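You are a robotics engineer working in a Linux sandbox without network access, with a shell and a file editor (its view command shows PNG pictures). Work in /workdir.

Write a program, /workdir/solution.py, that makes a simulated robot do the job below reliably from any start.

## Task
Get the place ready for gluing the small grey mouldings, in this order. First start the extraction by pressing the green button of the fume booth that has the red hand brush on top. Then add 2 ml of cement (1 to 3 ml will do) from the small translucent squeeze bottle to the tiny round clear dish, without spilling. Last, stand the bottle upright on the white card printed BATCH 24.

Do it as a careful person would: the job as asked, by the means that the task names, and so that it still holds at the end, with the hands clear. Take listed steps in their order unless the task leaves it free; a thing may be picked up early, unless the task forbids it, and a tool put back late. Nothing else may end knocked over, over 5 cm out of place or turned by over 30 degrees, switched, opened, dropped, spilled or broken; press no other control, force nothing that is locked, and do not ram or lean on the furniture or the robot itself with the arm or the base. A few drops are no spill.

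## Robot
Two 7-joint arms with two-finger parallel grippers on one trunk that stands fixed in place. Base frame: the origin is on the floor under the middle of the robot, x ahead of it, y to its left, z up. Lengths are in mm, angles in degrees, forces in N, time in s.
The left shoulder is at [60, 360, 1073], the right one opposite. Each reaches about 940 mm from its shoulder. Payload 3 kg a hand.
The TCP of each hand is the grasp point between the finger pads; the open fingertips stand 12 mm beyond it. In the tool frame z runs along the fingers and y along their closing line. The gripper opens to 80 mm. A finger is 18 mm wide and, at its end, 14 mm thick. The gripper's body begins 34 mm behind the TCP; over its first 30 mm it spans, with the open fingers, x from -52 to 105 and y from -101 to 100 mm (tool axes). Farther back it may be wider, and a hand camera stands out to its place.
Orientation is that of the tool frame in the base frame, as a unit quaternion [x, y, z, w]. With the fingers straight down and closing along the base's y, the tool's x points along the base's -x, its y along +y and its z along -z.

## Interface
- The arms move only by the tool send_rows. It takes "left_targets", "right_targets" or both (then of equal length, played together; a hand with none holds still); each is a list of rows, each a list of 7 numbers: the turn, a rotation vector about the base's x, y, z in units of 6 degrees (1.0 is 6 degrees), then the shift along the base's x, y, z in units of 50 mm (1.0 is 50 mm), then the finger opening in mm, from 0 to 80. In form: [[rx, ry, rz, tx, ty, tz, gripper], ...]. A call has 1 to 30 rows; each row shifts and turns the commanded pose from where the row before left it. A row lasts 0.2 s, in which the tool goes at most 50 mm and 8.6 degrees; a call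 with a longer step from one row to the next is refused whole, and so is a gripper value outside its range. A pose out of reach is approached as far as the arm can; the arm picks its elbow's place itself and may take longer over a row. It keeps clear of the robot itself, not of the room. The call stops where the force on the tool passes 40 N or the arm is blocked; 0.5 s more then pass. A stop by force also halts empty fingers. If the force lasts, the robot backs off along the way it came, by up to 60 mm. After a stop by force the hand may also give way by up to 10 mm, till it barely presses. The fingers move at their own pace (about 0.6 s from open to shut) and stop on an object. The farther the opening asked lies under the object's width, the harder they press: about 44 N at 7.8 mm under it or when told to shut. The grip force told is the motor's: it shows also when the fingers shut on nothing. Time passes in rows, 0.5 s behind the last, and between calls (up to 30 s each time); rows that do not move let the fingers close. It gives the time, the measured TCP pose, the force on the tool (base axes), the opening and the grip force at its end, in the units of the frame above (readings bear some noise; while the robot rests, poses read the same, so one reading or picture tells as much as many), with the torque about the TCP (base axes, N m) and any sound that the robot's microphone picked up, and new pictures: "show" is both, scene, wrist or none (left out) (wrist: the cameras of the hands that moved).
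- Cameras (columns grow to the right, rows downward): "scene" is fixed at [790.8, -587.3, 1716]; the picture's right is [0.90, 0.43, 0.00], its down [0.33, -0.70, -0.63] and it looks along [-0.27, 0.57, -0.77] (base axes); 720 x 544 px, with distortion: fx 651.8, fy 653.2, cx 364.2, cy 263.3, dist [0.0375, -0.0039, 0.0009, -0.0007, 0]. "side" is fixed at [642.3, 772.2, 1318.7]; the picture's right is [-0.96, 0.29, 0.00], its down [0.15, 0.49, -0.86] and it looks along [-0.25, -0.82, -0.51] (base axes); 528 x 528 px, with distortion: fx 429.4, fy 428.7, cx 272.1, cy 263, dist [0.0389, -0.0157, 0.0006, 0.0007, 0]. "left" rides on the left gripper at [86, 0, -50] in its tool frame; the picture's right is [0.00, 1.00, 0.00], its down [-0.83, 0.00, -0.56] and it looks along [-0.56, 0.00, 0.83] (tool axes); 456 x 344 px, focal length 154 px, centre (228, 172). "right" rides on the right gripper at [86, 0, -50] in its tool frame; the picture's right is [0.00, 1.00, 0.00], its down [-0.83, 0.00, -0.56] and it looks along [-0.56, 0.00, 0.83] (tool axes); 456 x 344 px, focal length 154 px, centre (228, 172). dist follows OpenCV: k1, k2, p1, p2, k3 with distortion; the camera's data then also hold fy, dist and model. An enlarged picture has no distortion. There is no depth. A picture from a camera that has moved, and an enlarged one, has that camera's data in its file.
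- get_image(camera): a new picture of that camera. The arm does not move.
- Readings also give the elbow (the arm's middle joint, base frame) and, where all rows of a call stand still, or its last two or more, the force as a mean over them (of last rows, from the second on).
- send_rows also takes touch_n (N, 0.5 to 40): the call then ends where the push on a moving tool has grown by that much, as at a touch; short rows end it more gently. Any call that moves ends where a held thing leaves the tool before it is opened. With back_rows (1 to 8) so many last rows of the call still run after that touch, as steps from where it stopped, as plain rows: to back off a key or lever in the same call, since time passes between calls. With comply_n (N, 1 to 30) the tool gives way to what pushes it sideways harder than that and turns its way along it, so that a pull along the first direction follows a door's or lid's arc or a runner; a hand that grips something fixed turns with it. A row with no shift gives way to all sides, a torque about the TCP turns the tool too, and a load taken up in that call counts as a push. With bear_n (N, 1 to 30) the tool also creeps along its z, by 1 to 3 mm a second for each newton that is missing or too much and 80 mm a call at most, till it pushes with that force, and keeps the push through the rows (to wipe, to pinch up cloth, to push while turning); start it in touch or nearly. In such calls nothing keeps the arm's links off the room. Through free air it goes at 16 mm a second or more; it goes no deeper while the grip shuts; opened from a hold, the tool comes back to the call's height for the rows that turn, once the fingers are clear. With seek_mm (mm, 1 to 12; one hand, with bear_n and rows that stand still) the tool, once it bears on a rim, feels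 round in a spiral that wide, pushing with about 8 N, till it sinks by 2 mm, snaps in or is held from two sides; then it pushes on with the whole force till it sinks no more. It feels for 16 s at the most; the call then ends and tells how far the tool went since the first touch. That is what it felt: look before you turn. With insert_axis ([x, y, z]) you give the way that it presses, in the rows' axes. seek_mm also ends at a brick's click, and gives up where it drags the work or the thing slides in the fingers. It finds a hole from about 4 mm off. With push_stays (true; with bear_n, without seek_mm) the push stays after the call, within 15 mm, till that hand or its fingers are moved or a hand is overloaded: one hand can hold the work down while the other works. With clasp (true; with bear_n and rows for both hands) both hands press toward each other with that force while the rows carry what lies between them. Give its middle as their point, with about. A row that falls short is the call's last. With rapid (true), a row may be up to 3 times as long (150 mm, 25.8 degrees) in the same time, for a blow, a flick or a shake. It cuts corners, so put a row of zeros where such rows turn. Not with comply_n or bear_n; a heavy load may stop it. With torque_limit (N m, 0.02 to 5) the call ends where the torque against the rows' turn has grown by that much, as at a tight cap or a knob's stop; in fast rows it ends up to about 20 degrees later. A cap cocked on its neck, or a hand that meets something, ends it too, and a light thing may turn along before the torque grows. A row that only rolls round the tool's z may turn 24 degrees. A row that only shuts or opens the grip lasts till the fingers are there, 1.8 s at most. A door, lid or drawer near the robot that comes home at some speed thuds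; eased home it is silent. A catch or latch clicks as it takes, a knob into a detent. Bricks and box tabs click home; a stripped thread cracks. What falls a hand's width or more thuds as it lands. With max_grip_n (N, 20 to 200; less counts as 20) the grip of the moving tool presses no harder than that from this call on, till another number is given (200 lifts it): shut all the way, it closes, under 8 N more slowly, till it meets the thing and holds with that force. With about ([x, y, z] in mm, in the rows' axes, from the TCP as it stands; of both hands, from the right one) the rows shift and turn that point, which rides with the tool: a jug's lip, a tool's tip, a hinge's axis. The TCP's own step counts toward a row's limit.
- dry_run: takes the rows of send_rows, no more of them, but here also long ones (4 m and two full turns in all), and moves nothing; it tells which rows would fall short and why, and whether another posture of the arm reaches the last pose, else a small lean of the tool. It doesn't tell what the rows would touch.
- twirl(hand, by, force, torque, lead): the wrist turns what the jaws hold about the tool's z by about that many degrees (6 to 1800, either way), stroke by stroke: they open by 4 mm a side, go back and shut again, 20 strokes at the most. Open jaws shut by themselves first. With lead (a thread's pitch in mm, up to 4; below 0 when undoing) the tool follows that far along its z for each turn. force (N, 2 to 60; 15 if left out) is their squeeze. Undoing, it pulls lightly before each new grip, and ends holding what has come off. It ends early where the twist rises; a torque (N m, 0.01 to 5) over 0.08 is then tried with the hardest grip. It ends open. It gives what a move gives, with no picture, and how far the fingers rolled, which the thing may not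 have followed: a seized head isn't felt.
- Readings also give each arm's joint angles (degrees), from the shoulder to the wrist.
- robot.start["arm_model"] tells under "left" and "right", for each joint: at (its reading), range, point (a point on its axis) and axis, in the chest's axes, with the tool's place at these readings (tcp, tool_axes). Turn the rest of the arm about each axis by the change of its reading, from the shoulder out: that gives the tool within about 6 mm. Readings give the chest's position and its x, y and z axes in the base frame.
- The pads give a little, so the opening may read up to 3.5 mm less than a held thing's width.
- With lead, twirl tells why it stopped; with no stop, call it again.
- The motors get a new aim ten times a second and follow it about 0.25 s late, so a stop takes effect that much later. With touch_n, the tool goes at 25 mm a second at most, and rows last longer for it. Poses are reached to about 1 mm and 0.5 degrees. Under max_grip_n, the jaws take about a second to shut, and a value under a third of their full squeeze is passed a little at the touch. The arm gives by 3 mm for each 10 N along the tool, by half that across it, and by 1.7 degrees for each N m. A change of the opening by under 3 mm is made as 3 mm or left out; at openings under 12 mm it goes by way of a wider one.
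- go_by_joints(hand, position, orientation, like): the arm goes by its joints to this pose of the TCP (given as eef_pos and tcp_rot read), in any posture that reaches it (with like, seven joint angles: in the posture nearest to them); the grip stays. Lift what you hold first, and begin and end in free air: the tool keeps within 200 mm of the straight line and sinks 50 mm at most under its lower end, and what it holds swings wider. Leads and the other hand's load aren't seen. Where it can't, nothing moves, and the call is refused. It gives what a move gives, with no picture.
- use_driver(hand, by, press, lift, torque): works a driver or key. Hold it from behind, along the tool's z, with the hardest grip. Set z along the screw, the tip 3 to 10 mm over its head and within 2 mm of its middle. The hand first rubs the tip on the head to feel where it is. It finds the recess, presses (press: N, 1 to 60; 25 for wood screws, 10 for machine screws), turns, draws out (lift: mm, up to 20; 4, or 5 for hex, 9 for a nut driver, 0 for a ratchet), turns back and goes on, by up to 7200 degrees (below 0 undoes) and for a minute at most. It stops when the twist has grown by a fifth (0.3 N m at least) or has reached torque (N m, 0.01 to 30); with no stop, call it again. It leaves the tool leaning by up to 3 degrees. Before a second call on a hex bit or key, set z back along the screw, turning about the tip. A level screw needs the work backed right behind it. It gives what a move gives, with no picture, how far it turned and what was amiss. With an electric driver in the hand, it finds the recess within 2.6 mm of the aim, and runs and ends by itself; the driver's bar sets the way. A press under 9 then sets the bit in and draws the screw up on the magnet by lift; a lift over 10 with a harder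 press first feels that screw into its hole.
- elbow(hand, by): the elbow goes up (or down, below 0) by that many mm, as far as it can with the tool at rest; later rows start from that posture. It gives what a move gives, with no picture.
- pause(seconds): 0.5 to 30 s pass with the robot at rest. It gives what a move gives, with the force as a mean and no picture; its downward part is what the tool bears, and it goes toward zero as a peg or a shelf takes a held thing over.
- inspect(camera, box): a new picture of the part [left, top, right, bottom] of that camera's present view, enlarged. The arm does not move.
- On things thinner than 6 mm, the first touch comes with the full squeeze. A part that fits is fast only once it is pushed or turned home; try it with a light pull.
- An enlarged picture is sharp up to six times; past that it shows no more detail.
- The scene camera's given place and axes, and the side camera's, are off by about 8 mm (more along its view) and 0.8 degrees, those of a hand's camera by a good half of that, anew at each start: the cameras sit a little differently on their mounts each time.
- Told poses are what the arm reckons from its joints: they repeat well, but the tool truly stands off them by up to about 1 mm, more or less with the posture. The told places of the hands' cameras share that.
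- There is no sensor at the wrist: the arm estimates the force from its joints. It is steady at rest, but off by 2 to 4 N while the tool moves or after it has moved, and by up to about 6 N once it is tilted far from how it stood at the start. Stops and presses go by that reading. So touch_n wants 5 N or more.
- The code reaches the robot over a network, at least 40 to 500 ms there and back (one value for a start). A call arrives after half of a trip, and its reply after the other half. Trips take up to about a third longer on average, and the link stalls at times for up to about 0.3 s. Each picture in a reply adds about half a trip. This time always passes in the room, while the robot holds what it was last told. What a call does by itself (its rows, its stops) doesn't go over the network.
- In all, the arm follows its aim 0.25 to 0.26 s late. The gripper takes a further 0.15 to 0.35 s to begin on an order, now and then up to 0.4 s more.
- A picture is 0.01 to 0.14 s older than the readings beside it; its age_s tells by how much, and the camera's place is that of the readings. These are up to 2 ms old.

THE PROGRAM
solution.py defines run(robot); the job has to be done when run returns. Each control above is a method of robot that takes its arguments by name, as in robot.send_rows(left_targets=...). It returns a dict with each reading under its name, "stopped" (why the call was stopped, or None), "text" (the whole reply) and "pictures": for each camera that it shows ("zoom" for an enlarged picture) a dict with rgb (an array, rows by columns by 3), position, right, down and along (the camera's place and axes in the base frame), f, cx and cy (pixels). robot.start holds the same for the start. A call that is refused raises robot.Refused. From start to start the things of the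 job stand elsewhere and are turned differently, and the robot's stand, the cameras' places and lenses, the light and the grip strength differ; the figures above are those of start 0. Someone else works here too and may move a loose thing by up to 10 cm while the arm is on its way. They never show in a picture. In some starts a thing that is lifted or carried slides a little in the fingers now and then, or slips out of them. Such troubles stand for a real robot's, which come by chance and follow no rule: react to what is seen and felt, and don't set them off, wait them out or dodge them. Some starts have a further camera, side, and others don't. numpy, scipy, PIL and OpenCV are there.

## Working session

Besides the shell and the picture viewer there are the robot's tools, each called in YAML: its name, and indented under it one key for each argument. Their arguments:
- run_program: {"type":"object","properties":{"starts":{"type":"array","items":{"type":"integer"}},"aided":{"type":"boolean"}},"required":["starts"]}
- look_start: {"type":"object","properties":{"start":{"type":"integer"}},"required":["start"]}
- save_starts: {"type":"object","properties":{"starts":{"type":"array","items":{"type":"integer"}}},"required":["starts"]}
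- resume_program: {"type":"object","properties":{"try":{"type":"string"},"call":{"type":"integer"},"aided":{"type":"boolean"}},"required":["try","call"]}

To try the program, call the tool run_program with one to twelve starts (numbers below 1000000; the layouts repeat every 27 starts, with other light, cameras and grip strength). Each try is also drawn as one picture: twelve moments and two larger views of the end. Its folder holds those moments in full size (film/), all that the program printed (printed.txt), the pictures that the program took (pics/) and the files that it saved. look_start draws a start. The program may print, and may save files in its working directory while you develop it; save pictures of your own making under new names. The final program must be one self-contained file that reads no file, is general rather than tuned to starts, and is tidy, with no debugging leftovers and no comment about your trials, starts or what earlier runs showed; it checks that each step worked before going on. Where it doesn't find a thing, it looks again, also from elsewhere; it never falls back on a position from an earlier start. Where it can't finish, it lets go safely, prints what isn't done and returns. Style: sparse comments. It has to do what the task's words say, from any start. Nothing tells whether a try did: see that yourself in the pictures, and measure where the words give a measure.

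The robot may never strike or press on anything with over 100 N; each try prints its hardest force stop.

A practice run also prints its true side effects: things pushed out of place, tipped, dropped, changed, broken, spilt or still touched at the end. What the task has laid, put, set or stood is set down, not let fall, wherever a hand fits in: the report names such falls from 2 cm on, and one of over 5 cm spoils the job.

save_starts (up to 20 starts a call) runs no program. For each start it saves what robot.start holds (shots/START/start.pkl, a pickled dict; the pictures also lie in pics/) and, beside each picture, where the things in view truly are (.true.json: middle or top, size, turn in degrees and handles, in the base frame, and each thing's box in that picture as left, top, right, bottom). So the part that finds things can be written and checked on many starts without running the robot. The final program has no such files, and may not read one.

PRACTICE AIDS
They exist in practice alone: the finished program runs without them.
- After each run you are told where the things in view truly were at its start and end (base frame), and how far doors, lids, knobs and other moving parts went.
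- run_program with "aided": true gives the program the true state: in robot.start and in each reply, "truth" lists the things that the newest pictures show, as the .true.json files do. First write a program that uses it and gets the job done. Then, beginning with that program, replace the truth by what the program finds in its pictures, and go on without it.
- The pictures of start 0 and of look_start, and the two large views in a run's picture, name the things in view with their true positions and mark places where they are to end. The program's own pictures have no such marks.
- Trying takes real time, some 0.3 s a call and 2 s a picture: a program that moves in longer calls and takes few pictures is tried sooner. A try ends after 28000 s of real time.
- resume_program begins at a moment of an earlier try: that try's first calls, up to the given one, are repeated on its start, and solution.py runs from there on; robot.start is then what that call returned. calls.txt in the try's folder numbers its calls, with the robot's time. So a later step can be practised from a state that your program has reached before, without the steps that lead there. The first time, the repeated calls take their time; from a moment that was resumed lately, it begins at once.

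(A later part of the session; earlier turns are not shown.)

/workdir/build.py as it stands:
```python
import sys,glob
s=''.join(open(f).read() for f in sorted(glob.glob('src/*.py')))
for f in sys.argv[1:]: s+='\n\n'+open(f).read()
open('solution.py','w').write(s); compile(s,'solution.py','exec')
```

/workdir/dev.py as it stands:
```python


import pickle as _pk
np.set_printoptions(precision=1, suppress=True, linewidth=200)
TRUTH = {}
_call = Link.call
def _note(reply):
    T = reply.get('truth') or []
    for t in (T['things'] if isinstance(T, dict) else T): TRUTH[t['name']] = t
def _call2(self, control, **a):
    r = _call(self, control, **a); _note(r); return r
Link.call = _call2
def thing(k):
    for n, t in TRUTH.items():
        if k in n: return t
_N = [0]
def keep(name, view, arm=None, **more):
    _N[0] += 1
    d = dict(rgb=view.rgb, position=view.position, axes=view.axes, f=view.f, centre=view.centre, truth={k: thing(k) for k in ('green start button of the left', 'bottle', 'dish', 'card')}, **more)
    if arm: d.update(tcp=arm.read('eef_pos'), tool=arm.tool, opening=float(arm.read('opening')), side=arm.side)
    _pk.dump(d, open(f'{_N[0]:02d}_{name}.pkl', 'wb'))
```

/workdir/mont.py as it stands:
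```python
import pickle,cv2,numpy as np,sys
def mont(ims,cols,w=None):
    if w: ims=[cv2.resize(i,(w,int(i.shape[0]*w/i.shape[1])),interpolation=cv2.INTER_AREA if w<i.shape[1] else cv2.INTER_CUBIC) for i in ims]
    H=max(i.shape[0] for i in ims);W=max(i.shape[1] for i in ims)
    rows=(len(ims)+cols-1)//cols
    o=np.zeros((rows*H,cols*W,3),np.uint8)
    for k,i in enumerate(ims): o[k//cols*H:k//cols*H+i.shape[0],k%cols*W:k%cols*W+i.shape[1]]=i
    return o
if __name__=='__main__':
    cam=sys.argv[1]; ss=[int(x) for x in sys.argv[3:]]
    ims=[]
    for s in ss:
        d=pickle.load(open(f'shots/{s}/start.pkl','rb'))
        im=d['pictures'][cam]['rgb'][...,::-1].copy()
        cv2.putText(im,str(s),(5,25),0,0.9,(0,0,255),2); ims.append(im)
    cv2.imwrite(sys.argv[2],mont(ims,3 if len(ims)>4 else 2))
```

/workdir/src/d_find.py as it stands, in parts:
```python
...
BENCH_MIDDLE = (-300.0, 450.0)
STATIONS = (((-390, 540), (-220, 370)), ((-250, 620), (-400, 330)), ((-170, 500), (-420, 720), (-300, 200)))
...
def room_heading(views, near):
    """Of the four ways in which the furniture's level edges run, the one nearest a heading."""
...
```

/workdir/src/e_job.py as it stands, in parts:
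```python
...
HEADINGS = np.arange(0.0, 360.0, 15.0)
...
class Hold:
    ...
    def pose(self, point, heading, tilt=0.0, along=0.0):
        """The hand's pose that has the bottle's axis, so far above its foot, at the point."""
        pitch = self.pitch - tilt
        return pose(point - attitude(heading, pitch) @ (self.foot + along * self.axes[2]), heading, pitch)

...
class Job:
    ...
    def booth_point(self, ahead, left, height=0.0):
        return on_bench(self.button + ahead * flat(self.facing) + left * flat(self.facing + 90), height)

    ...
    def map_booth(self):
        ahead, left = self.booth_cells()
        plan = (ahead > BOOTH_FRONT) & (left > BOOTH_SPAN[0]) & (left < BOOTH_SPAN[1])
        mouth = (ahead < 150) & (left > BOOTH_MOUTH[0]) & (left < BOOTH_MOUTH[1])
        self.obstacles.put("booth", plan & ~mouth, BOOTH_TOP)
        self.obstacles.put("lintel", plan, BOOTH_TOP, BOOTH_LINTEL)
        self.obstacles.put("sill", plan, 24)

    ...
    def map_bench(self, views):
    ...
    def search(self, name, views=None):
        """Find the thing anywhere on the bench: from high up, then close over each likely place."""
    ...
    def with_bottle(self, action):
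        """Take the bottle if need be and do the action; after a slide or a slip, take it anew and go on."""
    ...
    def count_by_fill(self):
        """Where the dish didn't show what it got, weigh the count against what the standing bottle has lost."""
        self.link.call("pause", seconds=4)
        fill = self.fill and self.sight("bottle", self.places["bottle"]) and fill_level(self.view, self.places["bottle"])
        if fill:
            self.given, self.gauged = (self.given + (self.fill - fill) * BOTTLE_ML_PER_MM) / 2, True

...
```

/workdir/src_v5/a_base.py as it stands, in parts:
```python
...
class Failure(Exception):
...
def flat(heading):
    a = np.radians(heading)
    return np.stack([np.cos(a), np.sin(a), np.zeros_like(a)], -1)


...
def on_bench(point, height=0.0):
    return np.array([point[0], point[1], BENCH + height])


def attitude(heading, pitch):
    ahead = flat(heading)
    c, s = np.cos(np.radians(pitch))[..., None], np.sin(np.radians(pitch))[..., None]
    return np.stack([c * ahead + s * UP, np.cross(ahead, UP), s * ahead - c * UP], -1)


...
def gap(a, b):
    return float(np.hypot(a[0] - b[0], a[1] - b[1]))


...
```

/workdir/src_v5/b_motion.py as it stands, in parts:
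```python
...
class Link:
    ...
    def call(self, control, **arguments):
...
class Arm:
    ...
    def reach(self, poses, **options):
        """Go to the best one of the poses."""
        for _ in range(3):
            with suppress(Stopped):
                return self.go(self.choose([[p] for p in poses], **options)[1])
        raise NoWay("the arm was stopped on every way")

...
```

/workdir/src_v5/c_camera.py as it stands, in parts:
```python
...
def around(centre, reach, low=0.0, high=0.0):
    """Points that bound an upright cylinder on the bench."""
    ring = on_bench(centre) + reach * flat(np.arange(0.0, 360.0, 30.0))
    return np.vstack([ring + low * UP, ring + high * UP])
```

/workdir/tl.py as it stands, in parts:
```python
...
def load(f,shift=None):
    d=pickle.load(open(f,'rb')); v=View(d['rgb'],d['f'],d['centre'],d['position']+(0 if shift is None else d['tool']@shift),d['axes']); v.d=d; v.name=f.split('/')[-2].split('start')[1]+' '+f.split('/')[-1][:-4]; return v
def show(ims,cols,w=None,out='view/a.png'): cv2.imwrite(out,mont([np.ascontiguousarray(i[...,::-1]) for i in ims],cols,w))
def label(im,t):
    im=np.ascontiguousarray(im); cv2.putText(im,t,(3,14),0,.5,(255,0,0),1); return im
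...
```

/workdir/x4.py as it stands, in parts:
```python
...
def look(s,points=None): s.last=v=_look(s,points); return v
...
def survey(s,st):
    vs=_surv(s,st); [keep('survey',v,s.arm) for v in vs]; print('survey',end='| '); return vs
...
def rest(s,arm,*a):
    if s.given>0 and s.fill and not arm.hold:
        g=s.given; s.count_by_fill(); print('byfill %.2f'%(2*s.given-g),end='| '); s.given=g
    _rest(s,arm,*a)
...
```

run_program:
  starts: [244,246,257,266,271,273,284,293]

```text
start 244: the program ran to its end; ended at 196 s after 101 calls; force stops 0; side effects: something was spilt; picture: runs/067_start244/film.png
truly, at the start (base frame, mm): green start button of the left fume booth middle [844.0, -213.0, 898.0], slid to -0.0 (shut 0.0, open 4.0); squeeze bottle of plastic cement middle [570.0, 122.0, 791.0], turned -160.0 degrees; clear cement dish middle [685.0, 395.0, 753.0], turned 120.0 degrees; batch card middle [362.0, 191.0, 751.0], turned 153.0 degrees; red stop button of the left fume booth middle [844.0, -219.0, 985.0], slid to -0.0 (shut 0.0, open 4.0); cone peg middle [586.0, 204.0, 752.0], turned 150.0 degrees; cone peg middle [606.0, 220.0, 752.0], turned -70.0 degrees; cone peg middle [602.0, 201.0, 752.0], turned 160.0 degrees; cone peg middle [620.0, 221.0, 752.0], turned 10.0 degrees; cone peg middle [594.0, 187.0, 752.0], turned -30.0 degrees; cone peg middle [615.0, 195.0, 752.0], turned -10.0 degrees; cone peg middle [632.0, 208.0, 752.0], turned -120.0 degrees; cone peg middle [586.0, 173.0, 752.0], turned 70.0 degrees; cone peg middle [607.0, 181.0, 752.0], turned 25.0 degrees; cone peg middle [630.0, 192.0, 752.0], turned 110.0 degrees; plain-headed moulding middle [650.0, 277.0, 754.0], turned -65.0 degrees
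truly, at the end (base frame, mm): green start button of the left fume booth middle [844.0, -213.0, 898.0], slid to -0.0 (shut 0.0, open 4.0); squeeze bottle of plastic cement middle [570.0, 121.0, 791.0], turned -161.0 degrees; clear cement dish middle [685.0, 395.0, 753.0], turned 119.0 degrees; batch card middle [362.0, 191.0, 751.0], turned 153.0 degrees
truly, parts that move: green start button of the left fume booth slides from 0 (shut) to 4 (open) mm: -0 at the start, -0 to -0 on the way, -0 at the end; red stop button of the left fume booth slides from 0 (shut) to 4 (open) mm: -0 at the start, -0 to -0 on the way, -0 at the end
survey| 24 b 0.42 [570.3 124.1] | 30 c 0.74 [362.6 192.3] d11| 37 d 0.52 [686.4 396.2] | 44 b 0.41 [571.5 124.7] | 52 b 0.32 [569.1 121.5] | FILL 24.4| .19.3 .FAKE [621.4 346.2 750. ]| .........
DOSE h-240 l0 (10.0) 18.6 (12.7) .>19.0 (13.3) .>18.6 (13.3) .>19.1 (13.2) .>19.2 given 1.58/1.58| ........notouch -0.3| .181 b 0.30 [568.9 120.8] | 186 b 0.32 [569.1 120.7] | FILL 23.35| MODEL 1.58 BYFILL 1.33
Not done: adding the cement, standing the bottle on the card; end.

start 246: the program ran to its end; ended at 150 s after 77 calls; force stops 0; side effects: none; picture: runs/067_start246/film.png
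truly, at the start (base frame, mm): green start button of the left fume booth middle [894.0, -213.0, 898.0], slid to -0.0 (shut 0.0, open 4.0); squeeze bottle of plastic cement middle [632.0, 341.0, 791.0], turned -170.0 degrees; clear cement dish middle [745.0, 388.0, 753.0], turned -38.0 degrees; batch card middle [408.0, 274.0, 751.0], turned 162.0 degrees; red stop button of the left fume booth middle [894.0, -219.0, 985.0], slid to -0.0 (shut 0.0, open 4.0); cone peg middle [656.0, 220.0, 752.0], turned -70.0 degrees; cone peg middle [636.0, 204.0, 752.0], turned 150.0 degrees; plain-headed moulding middle [700.0, 277.0, 754.0], turned -65.0 degrees; cone peg middle [652.0, 201.0, 752.0], turned 160.0 degrees; cone peg middle [670.0, 221.0, 752.0], turned 10.0 degrees; small moulding middle [711.0, 351.0, 752.0], turned -90.0 degrees; cone peg middle [644.0, 187.0, 752.0], turned -30.0 degrees; cone peg middle [682.0, 208.0, 752.0], turned -120.0 degrees; cone peg middle [665.0, 195.0, 752.0], turned -10.0 degrees; small moulding middle [724.0, 333.0, 752.0], turned -40.0 degrees; cone peg middle [636.0, 173.0, 752.0], turned 70.0 degrees
truly, at the end (base frame, mm): green start button of the left fume booth middle [894.0, -213.0, 898.0], slid to -0.0 (shut 0.0, open 4.0); squeeze bottle of plastic cement middle [633.0, 340.0, 791.0], turned -167.0 degrees; clear cement dish middle [746.0, 388.0, 753.0], turned -38.0 degrees; batch card middle [408.0, 274.0, 751.0], turned 162.0 degrees
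truly, parts that move: green start button of the left fume booth slides from 0 (shut) to 4 (open) mm: -0 at the start, -0 to -0 on the way, -0 at the end; red stop button of the left fume booth slides from 0 (shut) to 4 (open) mm: -0 at the start, -0 to -0 on the way, -0 at the end
survey| 24 b 0.59 [632.6 340.4] | 29 c 0.78 [409.9 273.5] | 36 d 0.53 [745.5 386.8] | 42 b 0.62 [632.4 341. ] | 47 b 0.39 [631.6 340.2] | FILL 24.5| .18.6 .FAKE [645.5 401.8 750. ]| j+0.0 ..
DOSE h30 l4 (10.1) 18.2 (13.2) .>18.5 (12.6) .>18.6 (13.5) .>19.3 (13.2) .>19.3 given 1.57/1.57| ..notouch -0.3| .136 b 0.37 [631.8 339.7] | 141 b 0.39 [632.2 340.2] | FILL 23.55| MODEL 1.57 BYFILL 1.21
Not done: adding the cement, standing the bottle on the card; end.

start 257: the program ran to its end; ended at 155 s after 99 calls; force stops 0; side effects: none; picture: runs/067_start257/film.png
truly, at the start (base frame, mm): green start button of the left fume booth middle [844.0, -163.0, 898.0], slid to -0.0 (shut 0.0, open 4.0); squeeze bottle of plastic cement middle [585.0, 164.0, 791.0], turned 124.0 degrees; clear cement dish middle [649.0, 461.0, 753.0], turned 143.0 degrees; batch card middle [388.0, 247.0, 751.0], turned 77.0 degrees; plain-headed moulding middle [650.0, 327.0, 754.0], turned -65.0 degrees; cone peg middle [606.0, 270.0, 752.0], turned -70.0 degrees; cone peg middle [586.0, 254.0, 752.0], turned 150.0 degrees; cone peg middle [620.0, 272.0, 752.0], turned 10.0 degrees; cone peg middle [602.0, 251.0, 752.0], turned 160.0 degrees; cone peg middle [632.0, 258.0, 752.0], turned -120.0 degrees; sheet of paper with paint spots middle [908.0, 455.0, 1060.0], its own corners [[854.0, 506.0, 1060.0], [862.0, 397.0, 1060.0], [962.0, 404.0, 1060.0], [954.0, 513.0, 1060.0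]], 100% lying open; cone peg middle [594.0, 238.0, 752.0], turned -30.0 degrees; cone peg middle [615.0, 245.0, 752.0], turned -10.0 degrees; cone peg middle [630.0, 242.0, 752.0], turned 110.0 degrees; cone peg middle [607.0, 231.0, 752.0], turned 25.0 degrees; cone peg middle [586.0, 223.0, 752.0], turned 70.0 degrees
truly, at the end (base frame, mm): green start button of the left fume booth middle [844.0, -163.0, 898.0], slid to -0.0 (shut 0.0, open 4.0); squeeze bottle of plastic cement middle [586.0, 164.0, 791.0], turned 124.0 degrees; clear cement dish middle [649.0, 462.0, 753.0], turned 143.0 degrees; batch card middle [388.0, 247.0, 751.0], turned 77.0 degrees
truly, parts that move: green start button of the left fume booth slides from 0 (shut) to 4 (open) mm: -0 at the start, -0 to -0 on the way, -0 at the end
survey| 16 b 0.62 [584.5 163.7] | 20 c 0.74 [388.5 246.9] | 26 d 0.51 [649.2 461.1] | 32 b 0.43 [585.1 164.2] | 37 b 0.35 [585.1 164.2] | FILL 24.35| .19.6 .FAKE [589.2 451.1 750. ]| ........
DOSE h-225 l4 (8.6) 19.4 (10.4) 19.8 (13.0) .>19.8 (13.1) .>19.7 (12.9) .>19.5 (13.4) .>19.7 given 1.79/1.79| .......touch 0.1| .142 b 0.35 [586.2 164.5] | 147 b 0.35 [586.  164.7] | FILL 23.3| MODEL 1.79 BYFILL 1.33
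Not done: adding the cement, standing the bottle on the card; end.

start 266: the program ran to its end; ended at 176 s after 85 calls; force stops 0; side effects: something was spilt; picture: runs/067_start266/film.png
truly, at the start (base frame, mm): green start button of the left fume booth middle [894.0, -213.0, 898.0], slid to -0.0 (shut 0.0, open 4.0); squeeze bottle of plastic cement middle [550.0, 242.0, 791.0], turned 56.0 degrees; clear cement dish middle [753.0, 345.0, 753.0], turned 5.0 degrees; batch card middle [492.0, 436.0, 751.0], turned -118.0 degrees; cone peg middle [636.0, 204.0, 752.0], turned 150.0 degrees; cone peg middle [644.0, 188.0, 752.0], turned -30.0 degrees; cone peg middle [652.0, 201.0, 752.0], turned 160.0 degrees; cone peg middle [636.0, 173.0, 752.0], turned 70.0 degrees; cone peg middle [665.0, 195.0, 752.0], turned -10.0 degrees; cone peg middle [657.0, 181.0, 752.0], turned 25.0 degrees; cone peg middle [659.0, 163.0, 752.0], turned -140.0 degrees; cone peg middle [682.0, 208.0, 752.0], turned -120.0 degrees; plain-headed moulding middle [700.0, 277.0, 754.0], turned -65.0 degrees; cone peg middle [680.0, 192.0, 752.0], turned 110.0 degrees; cone peg middle [732.0, 127.0, 752.0], turned 50.0 degrees; black-headed moulding middle [668.0, 33.0, 754.0], turned 110.0 degrees
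truly, at the end (base frame, mm): green start button of the left fume booth middle [894.0, -213.0, 898.0], slid to -0.0 (shut 0.0, open 4.0); squeeze bottle of plastic cement middle [550.0, 241.0, 791.0], turned 60.0 degrees; clear cement dish middle [753.0, 345.0, 753.0], turned 4.0 degrees; batch card middle [492.0, 436.0, 751.0], turned -118.0 degrees
truly, parts that move: green start button of the left fume booth slides from 0 (shut) to 4 (open) mm: -0 at the start, -0 to -0 on the way, -0 at the end
survey| 25 b 0.47 [550.3 241.4] | 29 c 0.66 [492.9 435.9] | 36 d 0.54 [753.8 345.2] | 43 b 0.35 [551.1 242. ] | 46 b 0.34 [550.3 241.6] | FILL 23.95| .16.1 .FAKE [753.8 280.2 750. ]| ..j+0.6 ..
DOSE h-315 l0 (10.3) 16.0 (11.0) .>16.5 (11.0) .>16.0 (10.8) .>15.8 (10.9) .>15.8 given 1.52/1.52| ....notouch -0.5| .163 b 0.34 [550.  240.8] | 169 b 0.35 [550.3 241.1] | FILL 22.8| MODEL 1.52 BYFILL 1.46
Not done: adding the cement, standing the bottle on the card; end.

start 271: the program ran to its end; ended at 157 s after 84 calls; force stops 0; side effects: something was spilt; picture: runs/067_start271/film.png
truly, at the start (base frame, mm): green start button of the left fume booth middle [844.0, -213.0, 898.0], slid to -0.0 (shut 0.0, open 4.0); squeeze bottle of plastic cement middle [570.0, 122.0, 791.0], turned -160.0 degrees; clear cement dish middle [685.0, 395.0, 753.0], turned 120.0 degrees; batch card middle [362.0, 191.0, 751.0], turned 153.0 degrees; plain-headed moulding middle [650.0, 277.0, 754.0], turned -65.0 degrees; sheet of paper with paint spots middle [908.0, 405.0, 1060.0], its own corners [[854.0, 456.0, 1060.0], [862.0, 346.0, 1060.0], [962.0, 353.0, 1060.0], [954.0, 463.0, 1060.0]], 100% lying open; crumpled tape scrap middle [757.0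, 185.0, 753.0], turned -125.0 degrees; blue dispensing needle middle [748.0, 168.0, 753.0], turned -148.0 degrees; plain-headed moulding middle [800.0, 281.0, 754.0], turned 110.0 degrees; crumpled tape scrap middle [775.0, 176.0, 753.0], turned -40.0 degrees; plain-headed moulding middle [811.0, 351.0, 754.0], turned 30.0 degrees; black-headed moulding middle [830.0, 356.0, 754.0], turned -170.0 degrees; black-headed moulding middle [618.0, 33.0, 754.0], turned 110.0 degrees; gas lighter middle [814.0, 145.0, 755.0], turned 112.0 degrees; black-headed moulding middle [719.0, 55.0, 754.0], turned 60.0 degrees; black-headed moulding middle [605.0, 17.0, 754.0], turned 150.0 degrees
truly, at the end (base frame, mm): green start button of the left fume booth middle [844.0, -213.0, 898.0], slid to -0.0 (shut 0.0, open 4.0); squeeze bottle of plastic cement middle [571.0, 122.0, 791.0], turned -162.0 degrees; clear cement dish middle [686.0, 395.0, 753.0], turned 120.0 degrees; batch card middle [362.0, 191.0, 751.0], turned 153.0 degrees
truly, parts that move: green start button of the left fume booth slides from 0 (shut) to 4 (open) mm: -0 at the start, -0 to -0 on the way, -0 at the end
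survey| 19 b 0.34 [571.2 120.7] | 23 c 0.62 [362.  190.3] | 30 d 0.50 [684.7 394.1] | 38 b 0.39 [569.7 120.8] | 48 b 0.28 [570.4 121.5] | FILL 23.85| .20.7 .FAKE [624.7 339.1 750. ]| j-0.0 .....
DOSE h-255 l0 (12.6) .>21.1 (13.2) .>20.8 (12.9) .>20.9 given 1.79/1.79| .....touch -0.3| .144 b 0.31 [570.9 121.1] | 149 b 0.28 [570.6 121.5] | FILL 22.95| MODEL 1.79 BYFILL 1.14
Not done: adding the cement, standing the bottle on the card; end.

start 273: the program ran to its end; ended at 158 s after 83 calls; force stops 0; side effects: none; picture: runs/067_start273/film.png
truly, at the start (base frame, mm): green start button of the left fume booth middle [894.0, -213.0, 898.0], slid to -0.0 (shut 0.0, open 4.0); squeeze bottle of plastic cement middle [632.0, 341.0, 791.0], turned -170.0 degrees; clear cement dish middle [745.0, 388.0, 753.0], turned -38.0 degrees; batch card middle [408.0, 274.0, 751.0], turned 162.0 degrees; red stop button of the left fume booth middle [894.0, -219.0, 985.0], slid to -0.0 (shut 0.0, open 4.0); cone peg middle [636.0, 204.0, 752.0], turned 150.0 degrees; cone peg middle [656.0, 220.0, 752.0], turned -70.0 degrees; cone peg middle [652.0, 201.0, 752.0], turned 160.0 degrees; cone peg middle [670.0, 221.0, 752.0], turned 10.0 degrees; cone peg middle [644.0, 187.0, 752.0], turned -30.0 degrees; plain-headed moulding middle [700.0, 277.0, 754.0], turned -65.0 degrees; cone peg middle [636.0, 173.0, 752.0], turned 70.0 degrees; cone peg middle [665.0, 195.0, 752.0], turned -10.0 degrees; big blue parts bin middle [689.0, -307.0, 790.0], turned -95.0 degrees; cone peg middle [682.0, 208.0, 752.0], turned -120.0 degrees; cone peg middle [657.0, 181.0, 752.0], turned 25.0 degrees
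truly, at the end (base frame, mm): green start button of the left fume booth middle [894.0, -213.0, 898.0], slid to -0.0 (shut 0.0, open 4.0); squeeze bottle of plastic cement middle [646.0, 330.0, 791.0], turned -166.0 degrees; clear cement dish middle [746.0, 388.0, 753.0], turned -38.0 degrees; batch card middle [408.0, 274.0, 751.0], turned 162.0 degrees
truly, parts that move: green start button of the left fume booth slides from 0 (shut) to 4 (open) mm: -0 at the start, -0 to -0 on the way, -0 at the end; red stop button of the left fume booth slides from 0 (shut) to 4 (open) mm: -0 at the start, -0 to -0 on the way, -0 at the end
survey| 23 b 0.45 [632.3 340.6] | 29 c 0.75 [408.7 274.4] | 36 d 0.48 [745.2 386.9] | 42 b 0.43 [632.6 341.3] | 46 b 0.31 [633.1 340.8] | FILL 24.1| .19.0 .FAKE [750.2 286.9 750. ]| .j+1.8 ...
DOSE h60 l0 (7.4) 19.5 (10.2) 19.2 (12.9) .>19.9 (12.8) .>19.3 (12.8) .>20.0 given 1.54/1.54| h3.7 p73 [-38.1  -0.3  11.1]|...touch 0.0| .142 b 0.31 [645.5 329. ] d17| 148 b 0.28 [645.4 329.1] | FILL 23.5| MODEL 1.54 BYFILL 0.76
Not done: adding the cement, standing the bottle on the card; end.

start 284: the program ran to its end; ended at 152 s after 85 calls; force stops 0; side effects: something was spilt; picture: runs/067_start284/film.png
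truly, at the start (base frame, mm): green start button of the left fume booth middle [844.0, -163.0, 898.0], slid to -0.0 (shut 0.0, open 4.0); squeeze bottle of plastic cement middle [585.0, 164.0, 791.0], turned 124.0 degrees; clear cement dish middle [649.0, 461.0, 753.0], turned 143.0 degrees; batch card middle [388.0, 247.0, 751.0], turned 77.0 degrees; red stop button of the left fume booth middle [844.0, -169.0, 985.0], slid to -0.0 (shut 0.0, open 4.0); big blue parts bin middle [639.0, -257.0, 790.0], turned -95.0 degrees; plain-headed moulding middle [650.0, 327.0, 754.0], turned -65.0 degrees; fan speed knob of the left fume booth middle [841.0, -169.0, 820.0], turned to 0.0 degrees (shut 0.0, open 120.0); black-headed moulding middle [654.0, -5.0, 754.0], turned 80.0 degrees; black-headed moulding middle [642.0, 13.0, 754.0], turned -130.0 degrees; black-headed moulding middle [677.0, 2.0, 754.0], turned -80.0 degrees; black-headed moulding middle [628.0, 29.0, 754.0], turned 170.0 degrees; black-headed moulding middle [614.0, 38.0, 754.0], turned 110.0 degrees; black-headed moulding middle [599.0, 45.0, 754.0], turned -160.0 degrees; black-headed moulding middle [636.0, 92.0, 754.0], turned 60.0 degrees; black-headed moulding middle [618.0, 83.0, 754.0], turned 110.0 degrees
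truly, at the end (base frame, mm): green start button of the left fume booth middle [844.0, -163.0, 898.0], slid to -0.0 (shut 0.0, open 4.0); squeeze bottle of plastic cement middle [584.0, 165.0, 791.0], turned 124.0 degrees; clear cement dish middle [649.0, 461.0, 753.0], turned 143.0 degrees; batch card middle [388.0, 247.0, 751.0], turned 77.0 degrees
truly, parts that move: green start button of the left fume booth slides from 0 (shut) to 4 (open) mm: -0 at the start, -0 to -0 on the way, -0 at the end; red stop button of the left fume booth slides from 0 (shut) to 4 (open) mm: -0 at the start, -0 to -0 on the way, -0 at the end; fan speed knob of the left fume booth turns from 0 (shut) to 120 (open) degrees: 0 at the start, 0 to 0 on the way, 0 at the end; thumb key of the lighter slides from 0 (shut) to 5 (open) mm: -0 at the start, -0 to -0 on the way, -0 at the end
survey| 18 b 0.58 [586.6 162.5] | 22 c 0.74 [389.5 245.7] | 28 d 0.56 [650.8 459.5] | 34 b 0.42 [586.7 163.8] | 39 b 0.38 [584.2 164.7] | FILL 24.3| .19.8 .FAKE [600.8 419.5 750. ]| .....
DOSE h-270 l0 (8.0) 19.2 (13.1) .>19.7 (12.7) .>19.0 (13.0) .>19.8 (13.2) .>19.8 given 1.78/1.78| ....notouch -0.7| .139 b 0.38 [583.8 165.3] | 144 b 0.37 [583.5 165.3] | FILL 22.9| MODEL 1.78 BYFILL 1.78
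Not done: adding the cement, standing the bottle on the card; end.

start 293: the program ran to its end; ended at 131 s after 81 calls; force stops 0; side effects: something was spilt; picture: runs/067_start293/film.png
truly, at the start (base frame, mm): green start button of the left fume booth middle [894.0, -213.0, 898.0], slid to -0.0 (shut 0.0, open 4.0); squeeze bottle of plastic cement middle [550.0, 242.0, 791.0], turned 56.0 degrees; clear cement dish middle [753.0, 345.0, 753.0], turned 5.0 degrees; batch card middle [492.0, 436.0, 751.0], turned -119.0 degrees; plain-headed moulding middle [700.0, 277.0, 754.0], turned -65.0 degrees; cone peg middle [656.0, 220.0, 752.0], turned -70.0 degrees; sheet of paper with paint spots middle [958.0, 405.0, 1060.0], its own corners [[904.0, 456.0, 1060.0], [912.0, 346.0, 1060.0], [1012.0, 353.0, 1060.0], [1004.0, 463.0, 1060.0]], 100% lying open; cone peg middle [636.0, 204.0, 752.0], turned 150.0 degrees; cone peg middle [670.0, 221.0, 752.0], turned 10.0 degrees; cone peg middle [682.0, 208.0, 752.0], turned -120.0 degrees; cone peg middle [644.0, 187.0, 752.0], turned -30.0 degrees; cone peg middle [665.0, 195.0, 752.0], turned -10.0 degrees; cone peg middle [657.0, 181.0, 752.0], turned 25.0 degrees
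truly, at the end (base frame, mm): green start button of the left fume booth middle [894.0, -213.0, 898.0], slid to -0.0 (shut 0.0, open 4.0); squeeze bottle of plastic cement middle [552.0, 242.0, 791.0], turned 61.0 degrees; clear cement dish middle [753.0, 345.0, 753.0], turned 4.0 degrees; batch card middle [492.0, 436.0, 751.0], turned -119.0 degrees
truly, parts that move: green start button of the left fume booth slides from 0 (shut) to 4 (open) mm: -0 at the start, -0 to -0 on the way, -0 at the end
survey| 14 b 0.62 [550.6 240.5] | 18 c 0.69 [493.  434.6] | 25 d 0.62 [754.6 345.6] | 30 b 0.45 [551.8 242.4] | 33 b 0.37 [551.3 242.3] | FILL 23.95| .18.5 .FAKE [754.6 275.6 750. ]| .....
DOSE h-300 l8 (16.5) 19.5 (12.5) .>19.0 (12.5) .>19.6 (12.5) .>19.3 given 1.52/1.52| ....touch 0.4| .119 b 0.36 [553.1 242.3] | 124 b 0.37 [553.1 242.7] | FILL 21.85| MODEL 1.52 BYFILL 2.67
Not done: adding the cement, standing the bottle on the card; end.
```

```bash
cd /workdir && ls runs/067_start246 | grep -v pkl; ls runs/067_start246/film; grep -rl "ml" runs/*/*.txt | head -0; grep -rh -i "spil" runs/*/*.txt runs/*/*.json 2>/dev/null | sort | uniq -c | sort -rn | head -20; cat tl.py; tail -5 runs/067_start246/calls.txt
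```

```text
calls.txt
film
film.png
pics
printed.txt
solution.py
00_0s.png
01_12s.png
02_24s.png
03_36s.png
04_50s.png
05_64s.png
06_82s.png
07_93s.png
08_104s.png
09_122s.png
10_141s.png
11_150s.png
import glob, pickle, sys, time
exec(''.join(open(f).read() for f in sorted(glob.glob('/workdir/src/*.py'))))
np.set_printoptions(precision=1,suppress=True,linewidth=220)
from mont import mont
def load(f,shift=None):
    d=pickle.load(open(f,'rb')); v=View(d['rgb'],d['f'],d['centre'],d['position']+(0 if shift is None else d['tool']@shift),d['axes']); v.d=d; v.name=f.split('/')[-2].split('start')[1]+' '+f.split('/')[-1][:-4]; return v
def show(ims,cols,w=None,out='view/a.png'): cv2.imwrite(out,mont([np.ascontiguousarray(i[...,::-1]) for i in ims],cols,w))
def label(im,t):
    im=np.ascontiguousarray(im); cv2.putText(im,t,(3,14),0,.5,(255,0,0),1); return im
_S={}
def cal(f):
    d=pickle.load(open(f,'rb')); run=f.rsplit('/',1)[0]; key=run,d['side']
    if key not in _S:
        _S[key]=None
        for g in sorted(glob.glob(run+'/*pads*.pkl')):
            v=load(g)
            if v.d['side']==d['side']: _S[key]=mount_shift(v,v.d['tcp'],v.d['tool']); break
    return load(f,_S[key])
def true(v,k): return on_bench(v.d['truth'][k]['centre'])
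73 141.0 s pause
74 141.4 s inspect
75 147.1 s send_rows
76 148.9 s send_rows
77 149.9 s send_rows
```

```bash
cd /workdir && cat > t_pud.py <<'EOF'
from tl import *
ims=[]
for r in sys.argv[1:]:
    fs=sorted(glob.glob(f'runs/{r}/*_hold.pkl'))
    im=cv2.imread(sorted(glob.glob(f'runs/{r}/film/*.png'))[-1])[...,::-1]
    ims.append(label(im,r))
show(ims,3,640)
EOF
python t_pud.py 067_start244 067_start246 067_start257 067_start266 067_start273 067_start293; ls runs/067_start246/pics | tail -30
```

```text
037_zoom.json
037_zoom.png
040_zoom.json
040_zoom.png
044_zoom.json
044_zoom.png
046_zoom.json
046_zoom.png
048_zoom.json
048_zoom.png
051_zoom.json
051_zoom.png
059_zoom.json
059_zoom.png
065_zoom.json
065_zoom.png
071_zoom.json
071_zoom.png
076_zoom.json
076_zoom.png
083_zoom.json
083_zoom.png
085_zoom.json
085_zoom.png
088_zoom.json
088_zoom.png
092_zoom.json
092_zoom.png
095_zoom.json
095_zoom.png
```

View /workdir/runs/067_start246/film.png

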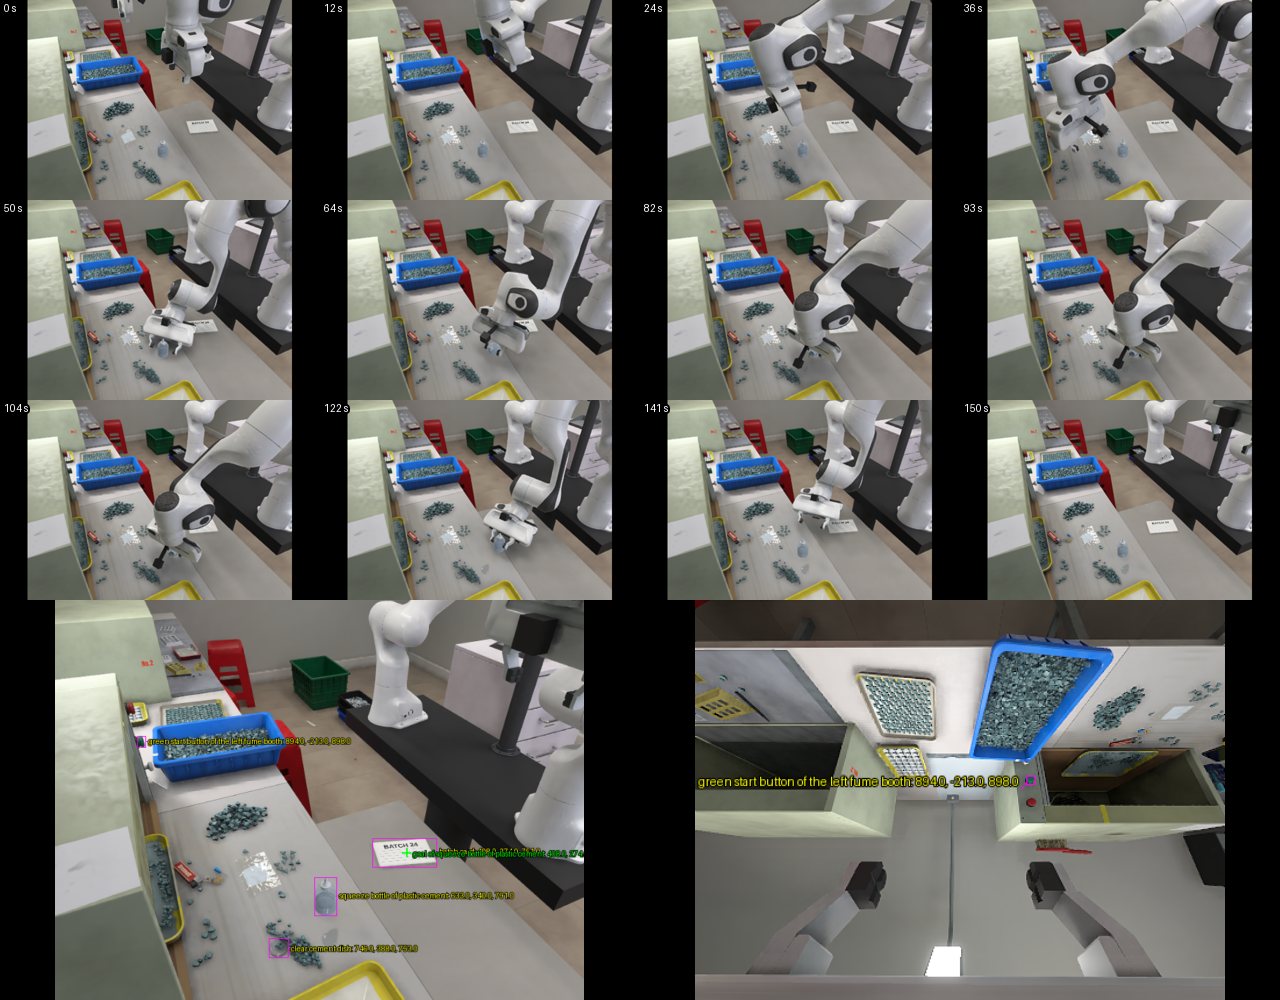

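```bash
cd /workdir
cat >> e.py <<'EOF'

def level_look(s,tag,same=None):
    arm=s.arm; b=s.places['bottle']; P=[];B=[]
    for heading in HEADINGS:
        for pitch in (-20,-30,-40):
            for h in (50,60,75):
                for d in (185,215):
                    cam=on_bench(b,h)+d*flat(heading)
                    P.append(pose(cam-attitude(heading,pitch)@arm.camera.offset,heading,pitch)); B.append(-(h-50)/2-(d-185)/10)
    if same is None: arm.reach(P,bonus=B)
    else: arm.reach([same])
    s.link.call('pause',seconds=3)
    v=arm.camera.look(around(b,24,-2,86)); keep('side'+tag,v,arm,place=b); print('LOOK',arm.pose,v.position-on_bench(b),end='| ')
    return arm.pose
def add_cement(s):
    s.arm = min(s.arms, key=lambda a: gap(a.shoulder, s.booth_point(*BENCH_MIDDLE)))
    views = s.survey(STATIONS[0]); s.facing = room_heading(views, s.facing); s.map_booth(); s.map_bench(views)
    for name in ("bottle", "card", "dish", "bottle"): s.search(name, views)
    p=level_look(s,'A')
    s.with_bottle(s.pour); s.with_bottle(s.put_back); g=s.given; s.count_by_fill(); print('MODEL %.2f BYFILL %.2f'%(g,2*s.given-g)); s.given=0
    level_look(s,'B',p)
    s.rest(s.arm); raise Failure('end')
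Job.add_cement=add_cement
EOF
python build.py dev.py x4.py e.py
```

```text
(no output)
```

run_program:
  starts: [298,300,311,320]

```text
start 298: the program ran to its end; ended at 172 s after 91 calls; force stops 0; side effects: none; picture: runs/068_start298/film.png
truly, at the start (base frame, mm): green start button of the left fume booth middle [844.0, -213.0, 898.0], slid to -0.0 (shut 0.0, open 4.0); squeeze bottle of plastic cement middle [570.0, 122.0, 791.0], turned -160.0 degrees; clear cement dish middle [685.0, 395.0, 753.0], turned 120.0 degrees; batch card middle [362.0, 191.0, 751.0], turned 153.0 degrees; cone peg middle [606.0, 220.0, 752.0], turned -70.0 degrees; plain-headed moulding middle [650.0, 277.0, 754.0], turned -65.0 degrees; cone peg middle [586.0, 204.0, 752.0], turned 150.0 degrees; cone peg middle [620.0, 221.0, 752.0], turned 10.0 degrees; cone peg middle [602.0, 201.0, 752.0], turned 160.0 degrees; cone peg middle [594.0, 187.0, 752.0], turned -30.0 degrees; cone peg middle [632.0, 208.0, 752.0], turned -120.0 degrees; cone peg middle [615.0, 195.0, 752.0], turned -10.0 degrees; cone peg middle [586.0, 173.0, 752.0], turned 70.0 degrees; cone peg middle [607.0, 181.0, 752.0], turned 25.0 degrees; sheet of paper with paint spots middle [908.0, 405.0, 1060.0], its own corners [[854.0, 456.0, 1060.0], [862.0, 346.0, 1060.0], [962.0, 353.0, 1060.0], [954.0, 463.0, 1060.0]], 100% lying open; cone peg middle [630.0, 192.0, 752.0], turned 110.0 degrees
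truly, at the end (base frame, mm): green start button of the left fume booth middle [844.0, -213.0, 898.0], slid to -0.0 (shut 0.0, open 4.0); squeeze bottle of plastic cement middle [570.0, 122.0, 791.0], turned -162.0 degrees; clear cement dish middle [686.0, 395.0, 753.0], turned 120.0 degrees; batch card middle [362.0, 191.0, 751.0], turned 153.0 degrees
truly, parts that move: green start button of the left fume booth slides from 0 (shut) to 4 (open) mm: -0 at the start, -0 to -0 on the way, -0 at the end
survey| 19 b 0.42 [571.3 122.2] | 23 c 0.72 [362.5 190.9] | 30 d NO 0.11 [660.6  38.3] d8| 34 d 0.54 [685.6 394.3] | 41 b 0.53 [571.1 122. ] | LOOK [529.9 193.8 780.8 119.5 -20.1] [-91.7 159.9  49.8]| 61 b 0.44 [569.5 121.9] | FILL 23.9| .22.2 .FAKE [625.6 339.3 750. ]| ......
DOSE h-255 l0 (9.4) 21.5 (11.2) .>21.5 (11.5) .>22.1 given 1.55/1.55| .....notouch -0.2| .145 b 0.39 [569.  122.2] | 150 b 0.42 [569.4 122.6] | FILL 23.25| MODEL 1.55 BYFILL 0.83
LOOK [530.2 193.6 781.5 119.4 -20.1] [-89.6 159.1  50.5]| Not done: adding the cement, standing the bottle on the card; end.

start 300: the program ran to its end; ended at 180 s after 81 calls; force stops 0; side effects: spilled 6 ml or g; something was spilt; picture: runs/068_start300/film.png
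truly, at the start (base frame, mm): green start button of the left fume booth middle [894.0, -213.0, 898.0], slid to -0.0 (shut 0.0, open 4.0); squeeze bottle of plastic cement middle [632.0, 341.0, 791.0], turned -170.0 degrees; clear cement dish middle [745.0, 388.0, 753.0], turned -38.0 degrees; batch card middle [408.0, 274.0, 751.0], turned 162.0 degrees; beige tray of sorted mouldings middle [717.0, -641.0, 759.0], turned -96.0 degrees; plain-headed moulding middle [700.0, 277.0, 754.0], turned -65.0 degrees
truly, at the end (base frame, mm): green start button of the left fume booth middle [894.0, -213.0, 898.0], slid to -0.0 (shut 0.0, open 4.0); squeeze bottle of plastic cement middle [633.0, 340.0, 791.0], turned -165.0 degrees; clear cement dish middle [746.0, 388.0, 753.0], turned -38.0 degrees; batch card middle [408.0, 274.0, 751.0], turned 162.0 degrees
truly, parts that move: green start button of the left fume booth slides from 0 (shut) to 4 (open) mm: -0 at the start, -0 to -0 on the way, -0 at the end
survey| 25 b 0.49 [632.7 341.5] | 30 c 0.70 [409.7 274. ] | 38 d 0.54 [745.5 385.6] d6| 45 b 0.45 [632.6 338.9] | LOOK [632.2 425.4 785.4  89.8 -20.2] [  1.4 183.9  49.5]| 62 b 0.36 [631.9 340.1] | FILL 24.0| .17.0 .FAKE [645.5 400.6 750. ]| ...
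DOSE h30 l8 (17.1) 16.9 (13.1) .>21.0 (9.9) 20.8 (13.7) h2.6 p69 [-35.9  -0.6  13.2]|>21.7 (13.5) .>20.9 given 1.73/1.73| ..touch 0.3| .155 b 0.36 [630.8 337.8] | 161 b 0.37 [630.9 337.9] | FILL 20.2| MODEL 1.73 BYFILL 4.83
LOOK [632.1 426.2 786.   89.9 -20.4] [  2.9 185.8  49.7]| Not done: adding the cement, standing the bottle on the card; end.

start 311: the program ran to its end; ended at 187 s after 91 calls; force stops 0; side effects: something was spilt; picture: runs/068_start311/film.png
truly, at the start (base frame, mm): green start button of the left fume booth middle [844.0, -163.0, 898.0], slid to -0.0 (shut 0.0, open 4.0); squeeze bottle of plastic cement middle [585.0, 164.0, 791.0], turned 124.0 degrees; clear cement dish middle [649.0, 461.0, 753.0], turned 143.0 degrees; batch card middle [388.0, 247.0, 751.0], turned 77.0 degrees; red stop button of the left fume booth middle [844.0, -169.0, 985.0], slid to -0.0 (shut 0.0, open 4.0); big blue parts bin middle [639.0, -257.0, 790.0], turned -95.0 degrees; fan speed knob of the left fume booth middle [841.0, -169.0, 820.0], turned to 0.0 degrees (shut 0.0, open 120.0); cone peg middle [586.0, 254.0, 752.0], turned 150.0 degrees; cone peg middle [594.0, 237.0, 752.0], turned -30.0 degrees; cone peg middle [586.0, 223.0, 752.0], turned 70.0 degrees; cone peg middle [606.0, 270.0, 752.0], turned -70.0 degrees; cone peg middle [602.0, 251.0, 752.0], turned 160.0 degrees; cone peg middle [607.0, 231.0, 752.0], turned 25.0 degrees; cone peg middle [609.0, 213.0, 752.0], turned -140.0 degrees; cone peg middle [615.0, 245.0, 752.0], turned -10.0 degrees; cone peg middle [620.0, 271.0, 752.0], turned 10.0 degrees
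truly, at the end (base frame, mm): green start button of the left fume booth middle [844.0, -163.0, 898.0], slid to -0.0 (shut 0.0, open 4.0); squeeze bottle of plastic cement middle [587.0, 162.0, 791.0], turned 129.0 degrees; clear cement dish middle [649.0, 461.0, 753.0], turned 143.0 degrees; batch card middle [388.0, 247.0, 751.0], turned 77.0 degrees
truly, parts that move: green start button of the left fume booth slides from 0 (shut) to 4 (open) mm: -0 at the start, -0 to -0 on the way, -0 at the end; red stop button of the left fume booth slides from 0 (shut) to 4 (open) mm: -0 at the start, -0 to -0 on the way, -0 at the end; fan speed knob of the left fume booth turns from 0 (shut) to 120 (open) degrees: 0 at the start, 0 to 0 on the way, 0 at the end
survey| 24 b 0.47 [584.3 164.7] | 28 c 0.71 [387.7 247.6] | 35 d 0.48 [648.5 461.2] | 41 b 0.32 [584.8 164.5] | LOOK [524.6 223.7 778.7 134.9 -20. ] [-130.6  130.8   50.4]| 64 b 0.31 [585.6 162.7] | FILL 24.15| .19.9 .FAKE [588.5 441.2 750. ]| ..j+0.5 ...
DOSE h-270 l0 (10.9) .>20.2 (11.4) .>19.4 (11.5) .>19.9 given 1.69/1.69| .....notouch -0.3| .160 b 0.31 [586.3 161.5] | 165 b 0.30 [585.8 161.7] | FILL 23.3| MODEL 1.69 BYFILL 1.08
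LOOK [524.7 223.2 778.2 135.  -19.9] [-131.6  132.9   50.1]| Not done: adding the cement, standing the bottle on the card; end.

start 320: the program ran to its end; ended at 174 s after 96 calls; force stops 0; side effects: none; picture: runs/068_start320/film.png
truly, at the start (base frame, mm): green start button of the left fume booth middle [894.0, -213.0, 898.0], slid to -0.0 (shut 0.0, open 4.0); squeeze bottle of plastic cement middle [550.0, 242.0, 791.0], turned 56.0 degrees; clear cement dish middle [753.0, 345.0, 753.0], turned 5.0 degrees; batch card middle [492.0, 436.0, 751.0], turned -119.0 degrees; cone peg middle [636.0, 204.0, 752.0], turned 150.0 degrees; plain-headed moulding middle [700.0, 277.0, 754.0], turned -65.0 degrees; cone peg middle [652.0, 201.0, 752.0], turned 160.0 degrees; cone peg middle [670.0, 221.0, 752.0], turned 10.0 degrees; cone peg middle [644.0, 187.0, 752.0], turned -30.0 degrees; cone peg middle [636.0, 173.0, 752.0], turned 70.0 degrees; cone peg middle [682.0, 208.0, 752.0], turned -120.0 degrees; cone peg middle [665.0, 195.0, 752.0], turned -10.0 degrees; cone peg middle [657.0, 181.0, 752.0], turned 25.0 degrees; cone peg middle [680.0, 192.0, 752.0], turned 110.0 degrees; cone peg middle [659.0, 163.0, 752.0], turned -140.0 degrees; beige tray of sorted mouldings middle [717.0, -641.0, 759.0], turned -96.0 degrees
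truly, at the end (base frame, mm): green start button of the left fume booth middle [894.0, -213.0, 898.0], slid to -0.0 (shut 0.0, open 4.0); squeeze bottle of plastic cement middle [551.0, 242.0, 791.0], turned 60.0 degrees; clear cement dish middle [753.0, 345.0, 753.0], turned 4.0 degrees; batch card middle [492.0, 436.0, 751.0], turned -119.0 degrees
truly, parts that move: green start button of the left fume booth slides from 0 (shut) to 4 (open) mm: -0 at the start, -0 to -0 on the way, -0 at the end
survey| 18 b 0.46 [550.1 239.9] | 21 c 0.70 [492.3 433.9] | 28 d 0.51 [753.9 345.5] | 34 b 0.35 [551.4 242.1] | LOOK [503.6 317.3 782.9 120.1 -20.2] [-93.1 161.1  49.5]| 56 b 0.36 [550.6 242.4] | FILL 24.25| .18.3 .FAKE [753.9 280.5 750. ]| ......
DOSE h-285 l8 (12.5) .>18.1 (11.9) .>18.5 (11.9) .>18.9 (11.8) .>17.8 given 1.72/1.72| j+1.4 ....touch 0.3| .151 b 0.36 [552.1 241.6] | 156 b 0.36 [552.2 241.8] | FILL 23.35| MODEL 1.72 BYFILL 1.14
LOOK [502.9 317.6 782.9 120.2 -20.5] [-94.8 161.6  49. ]| Not done: adding the cement, standing the bottle on the card; end.
```

```bash
cd /workdir && cat > t_side.py <<'EOF'
from tl import *
ims=[label(load(f).rgb,load(f).name) for f in sorted(glob.glob('runs/068*/*side*.pkl'))]
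show(ims,4,456)
EOF
python t_side.py
```

```text
(no output)
```

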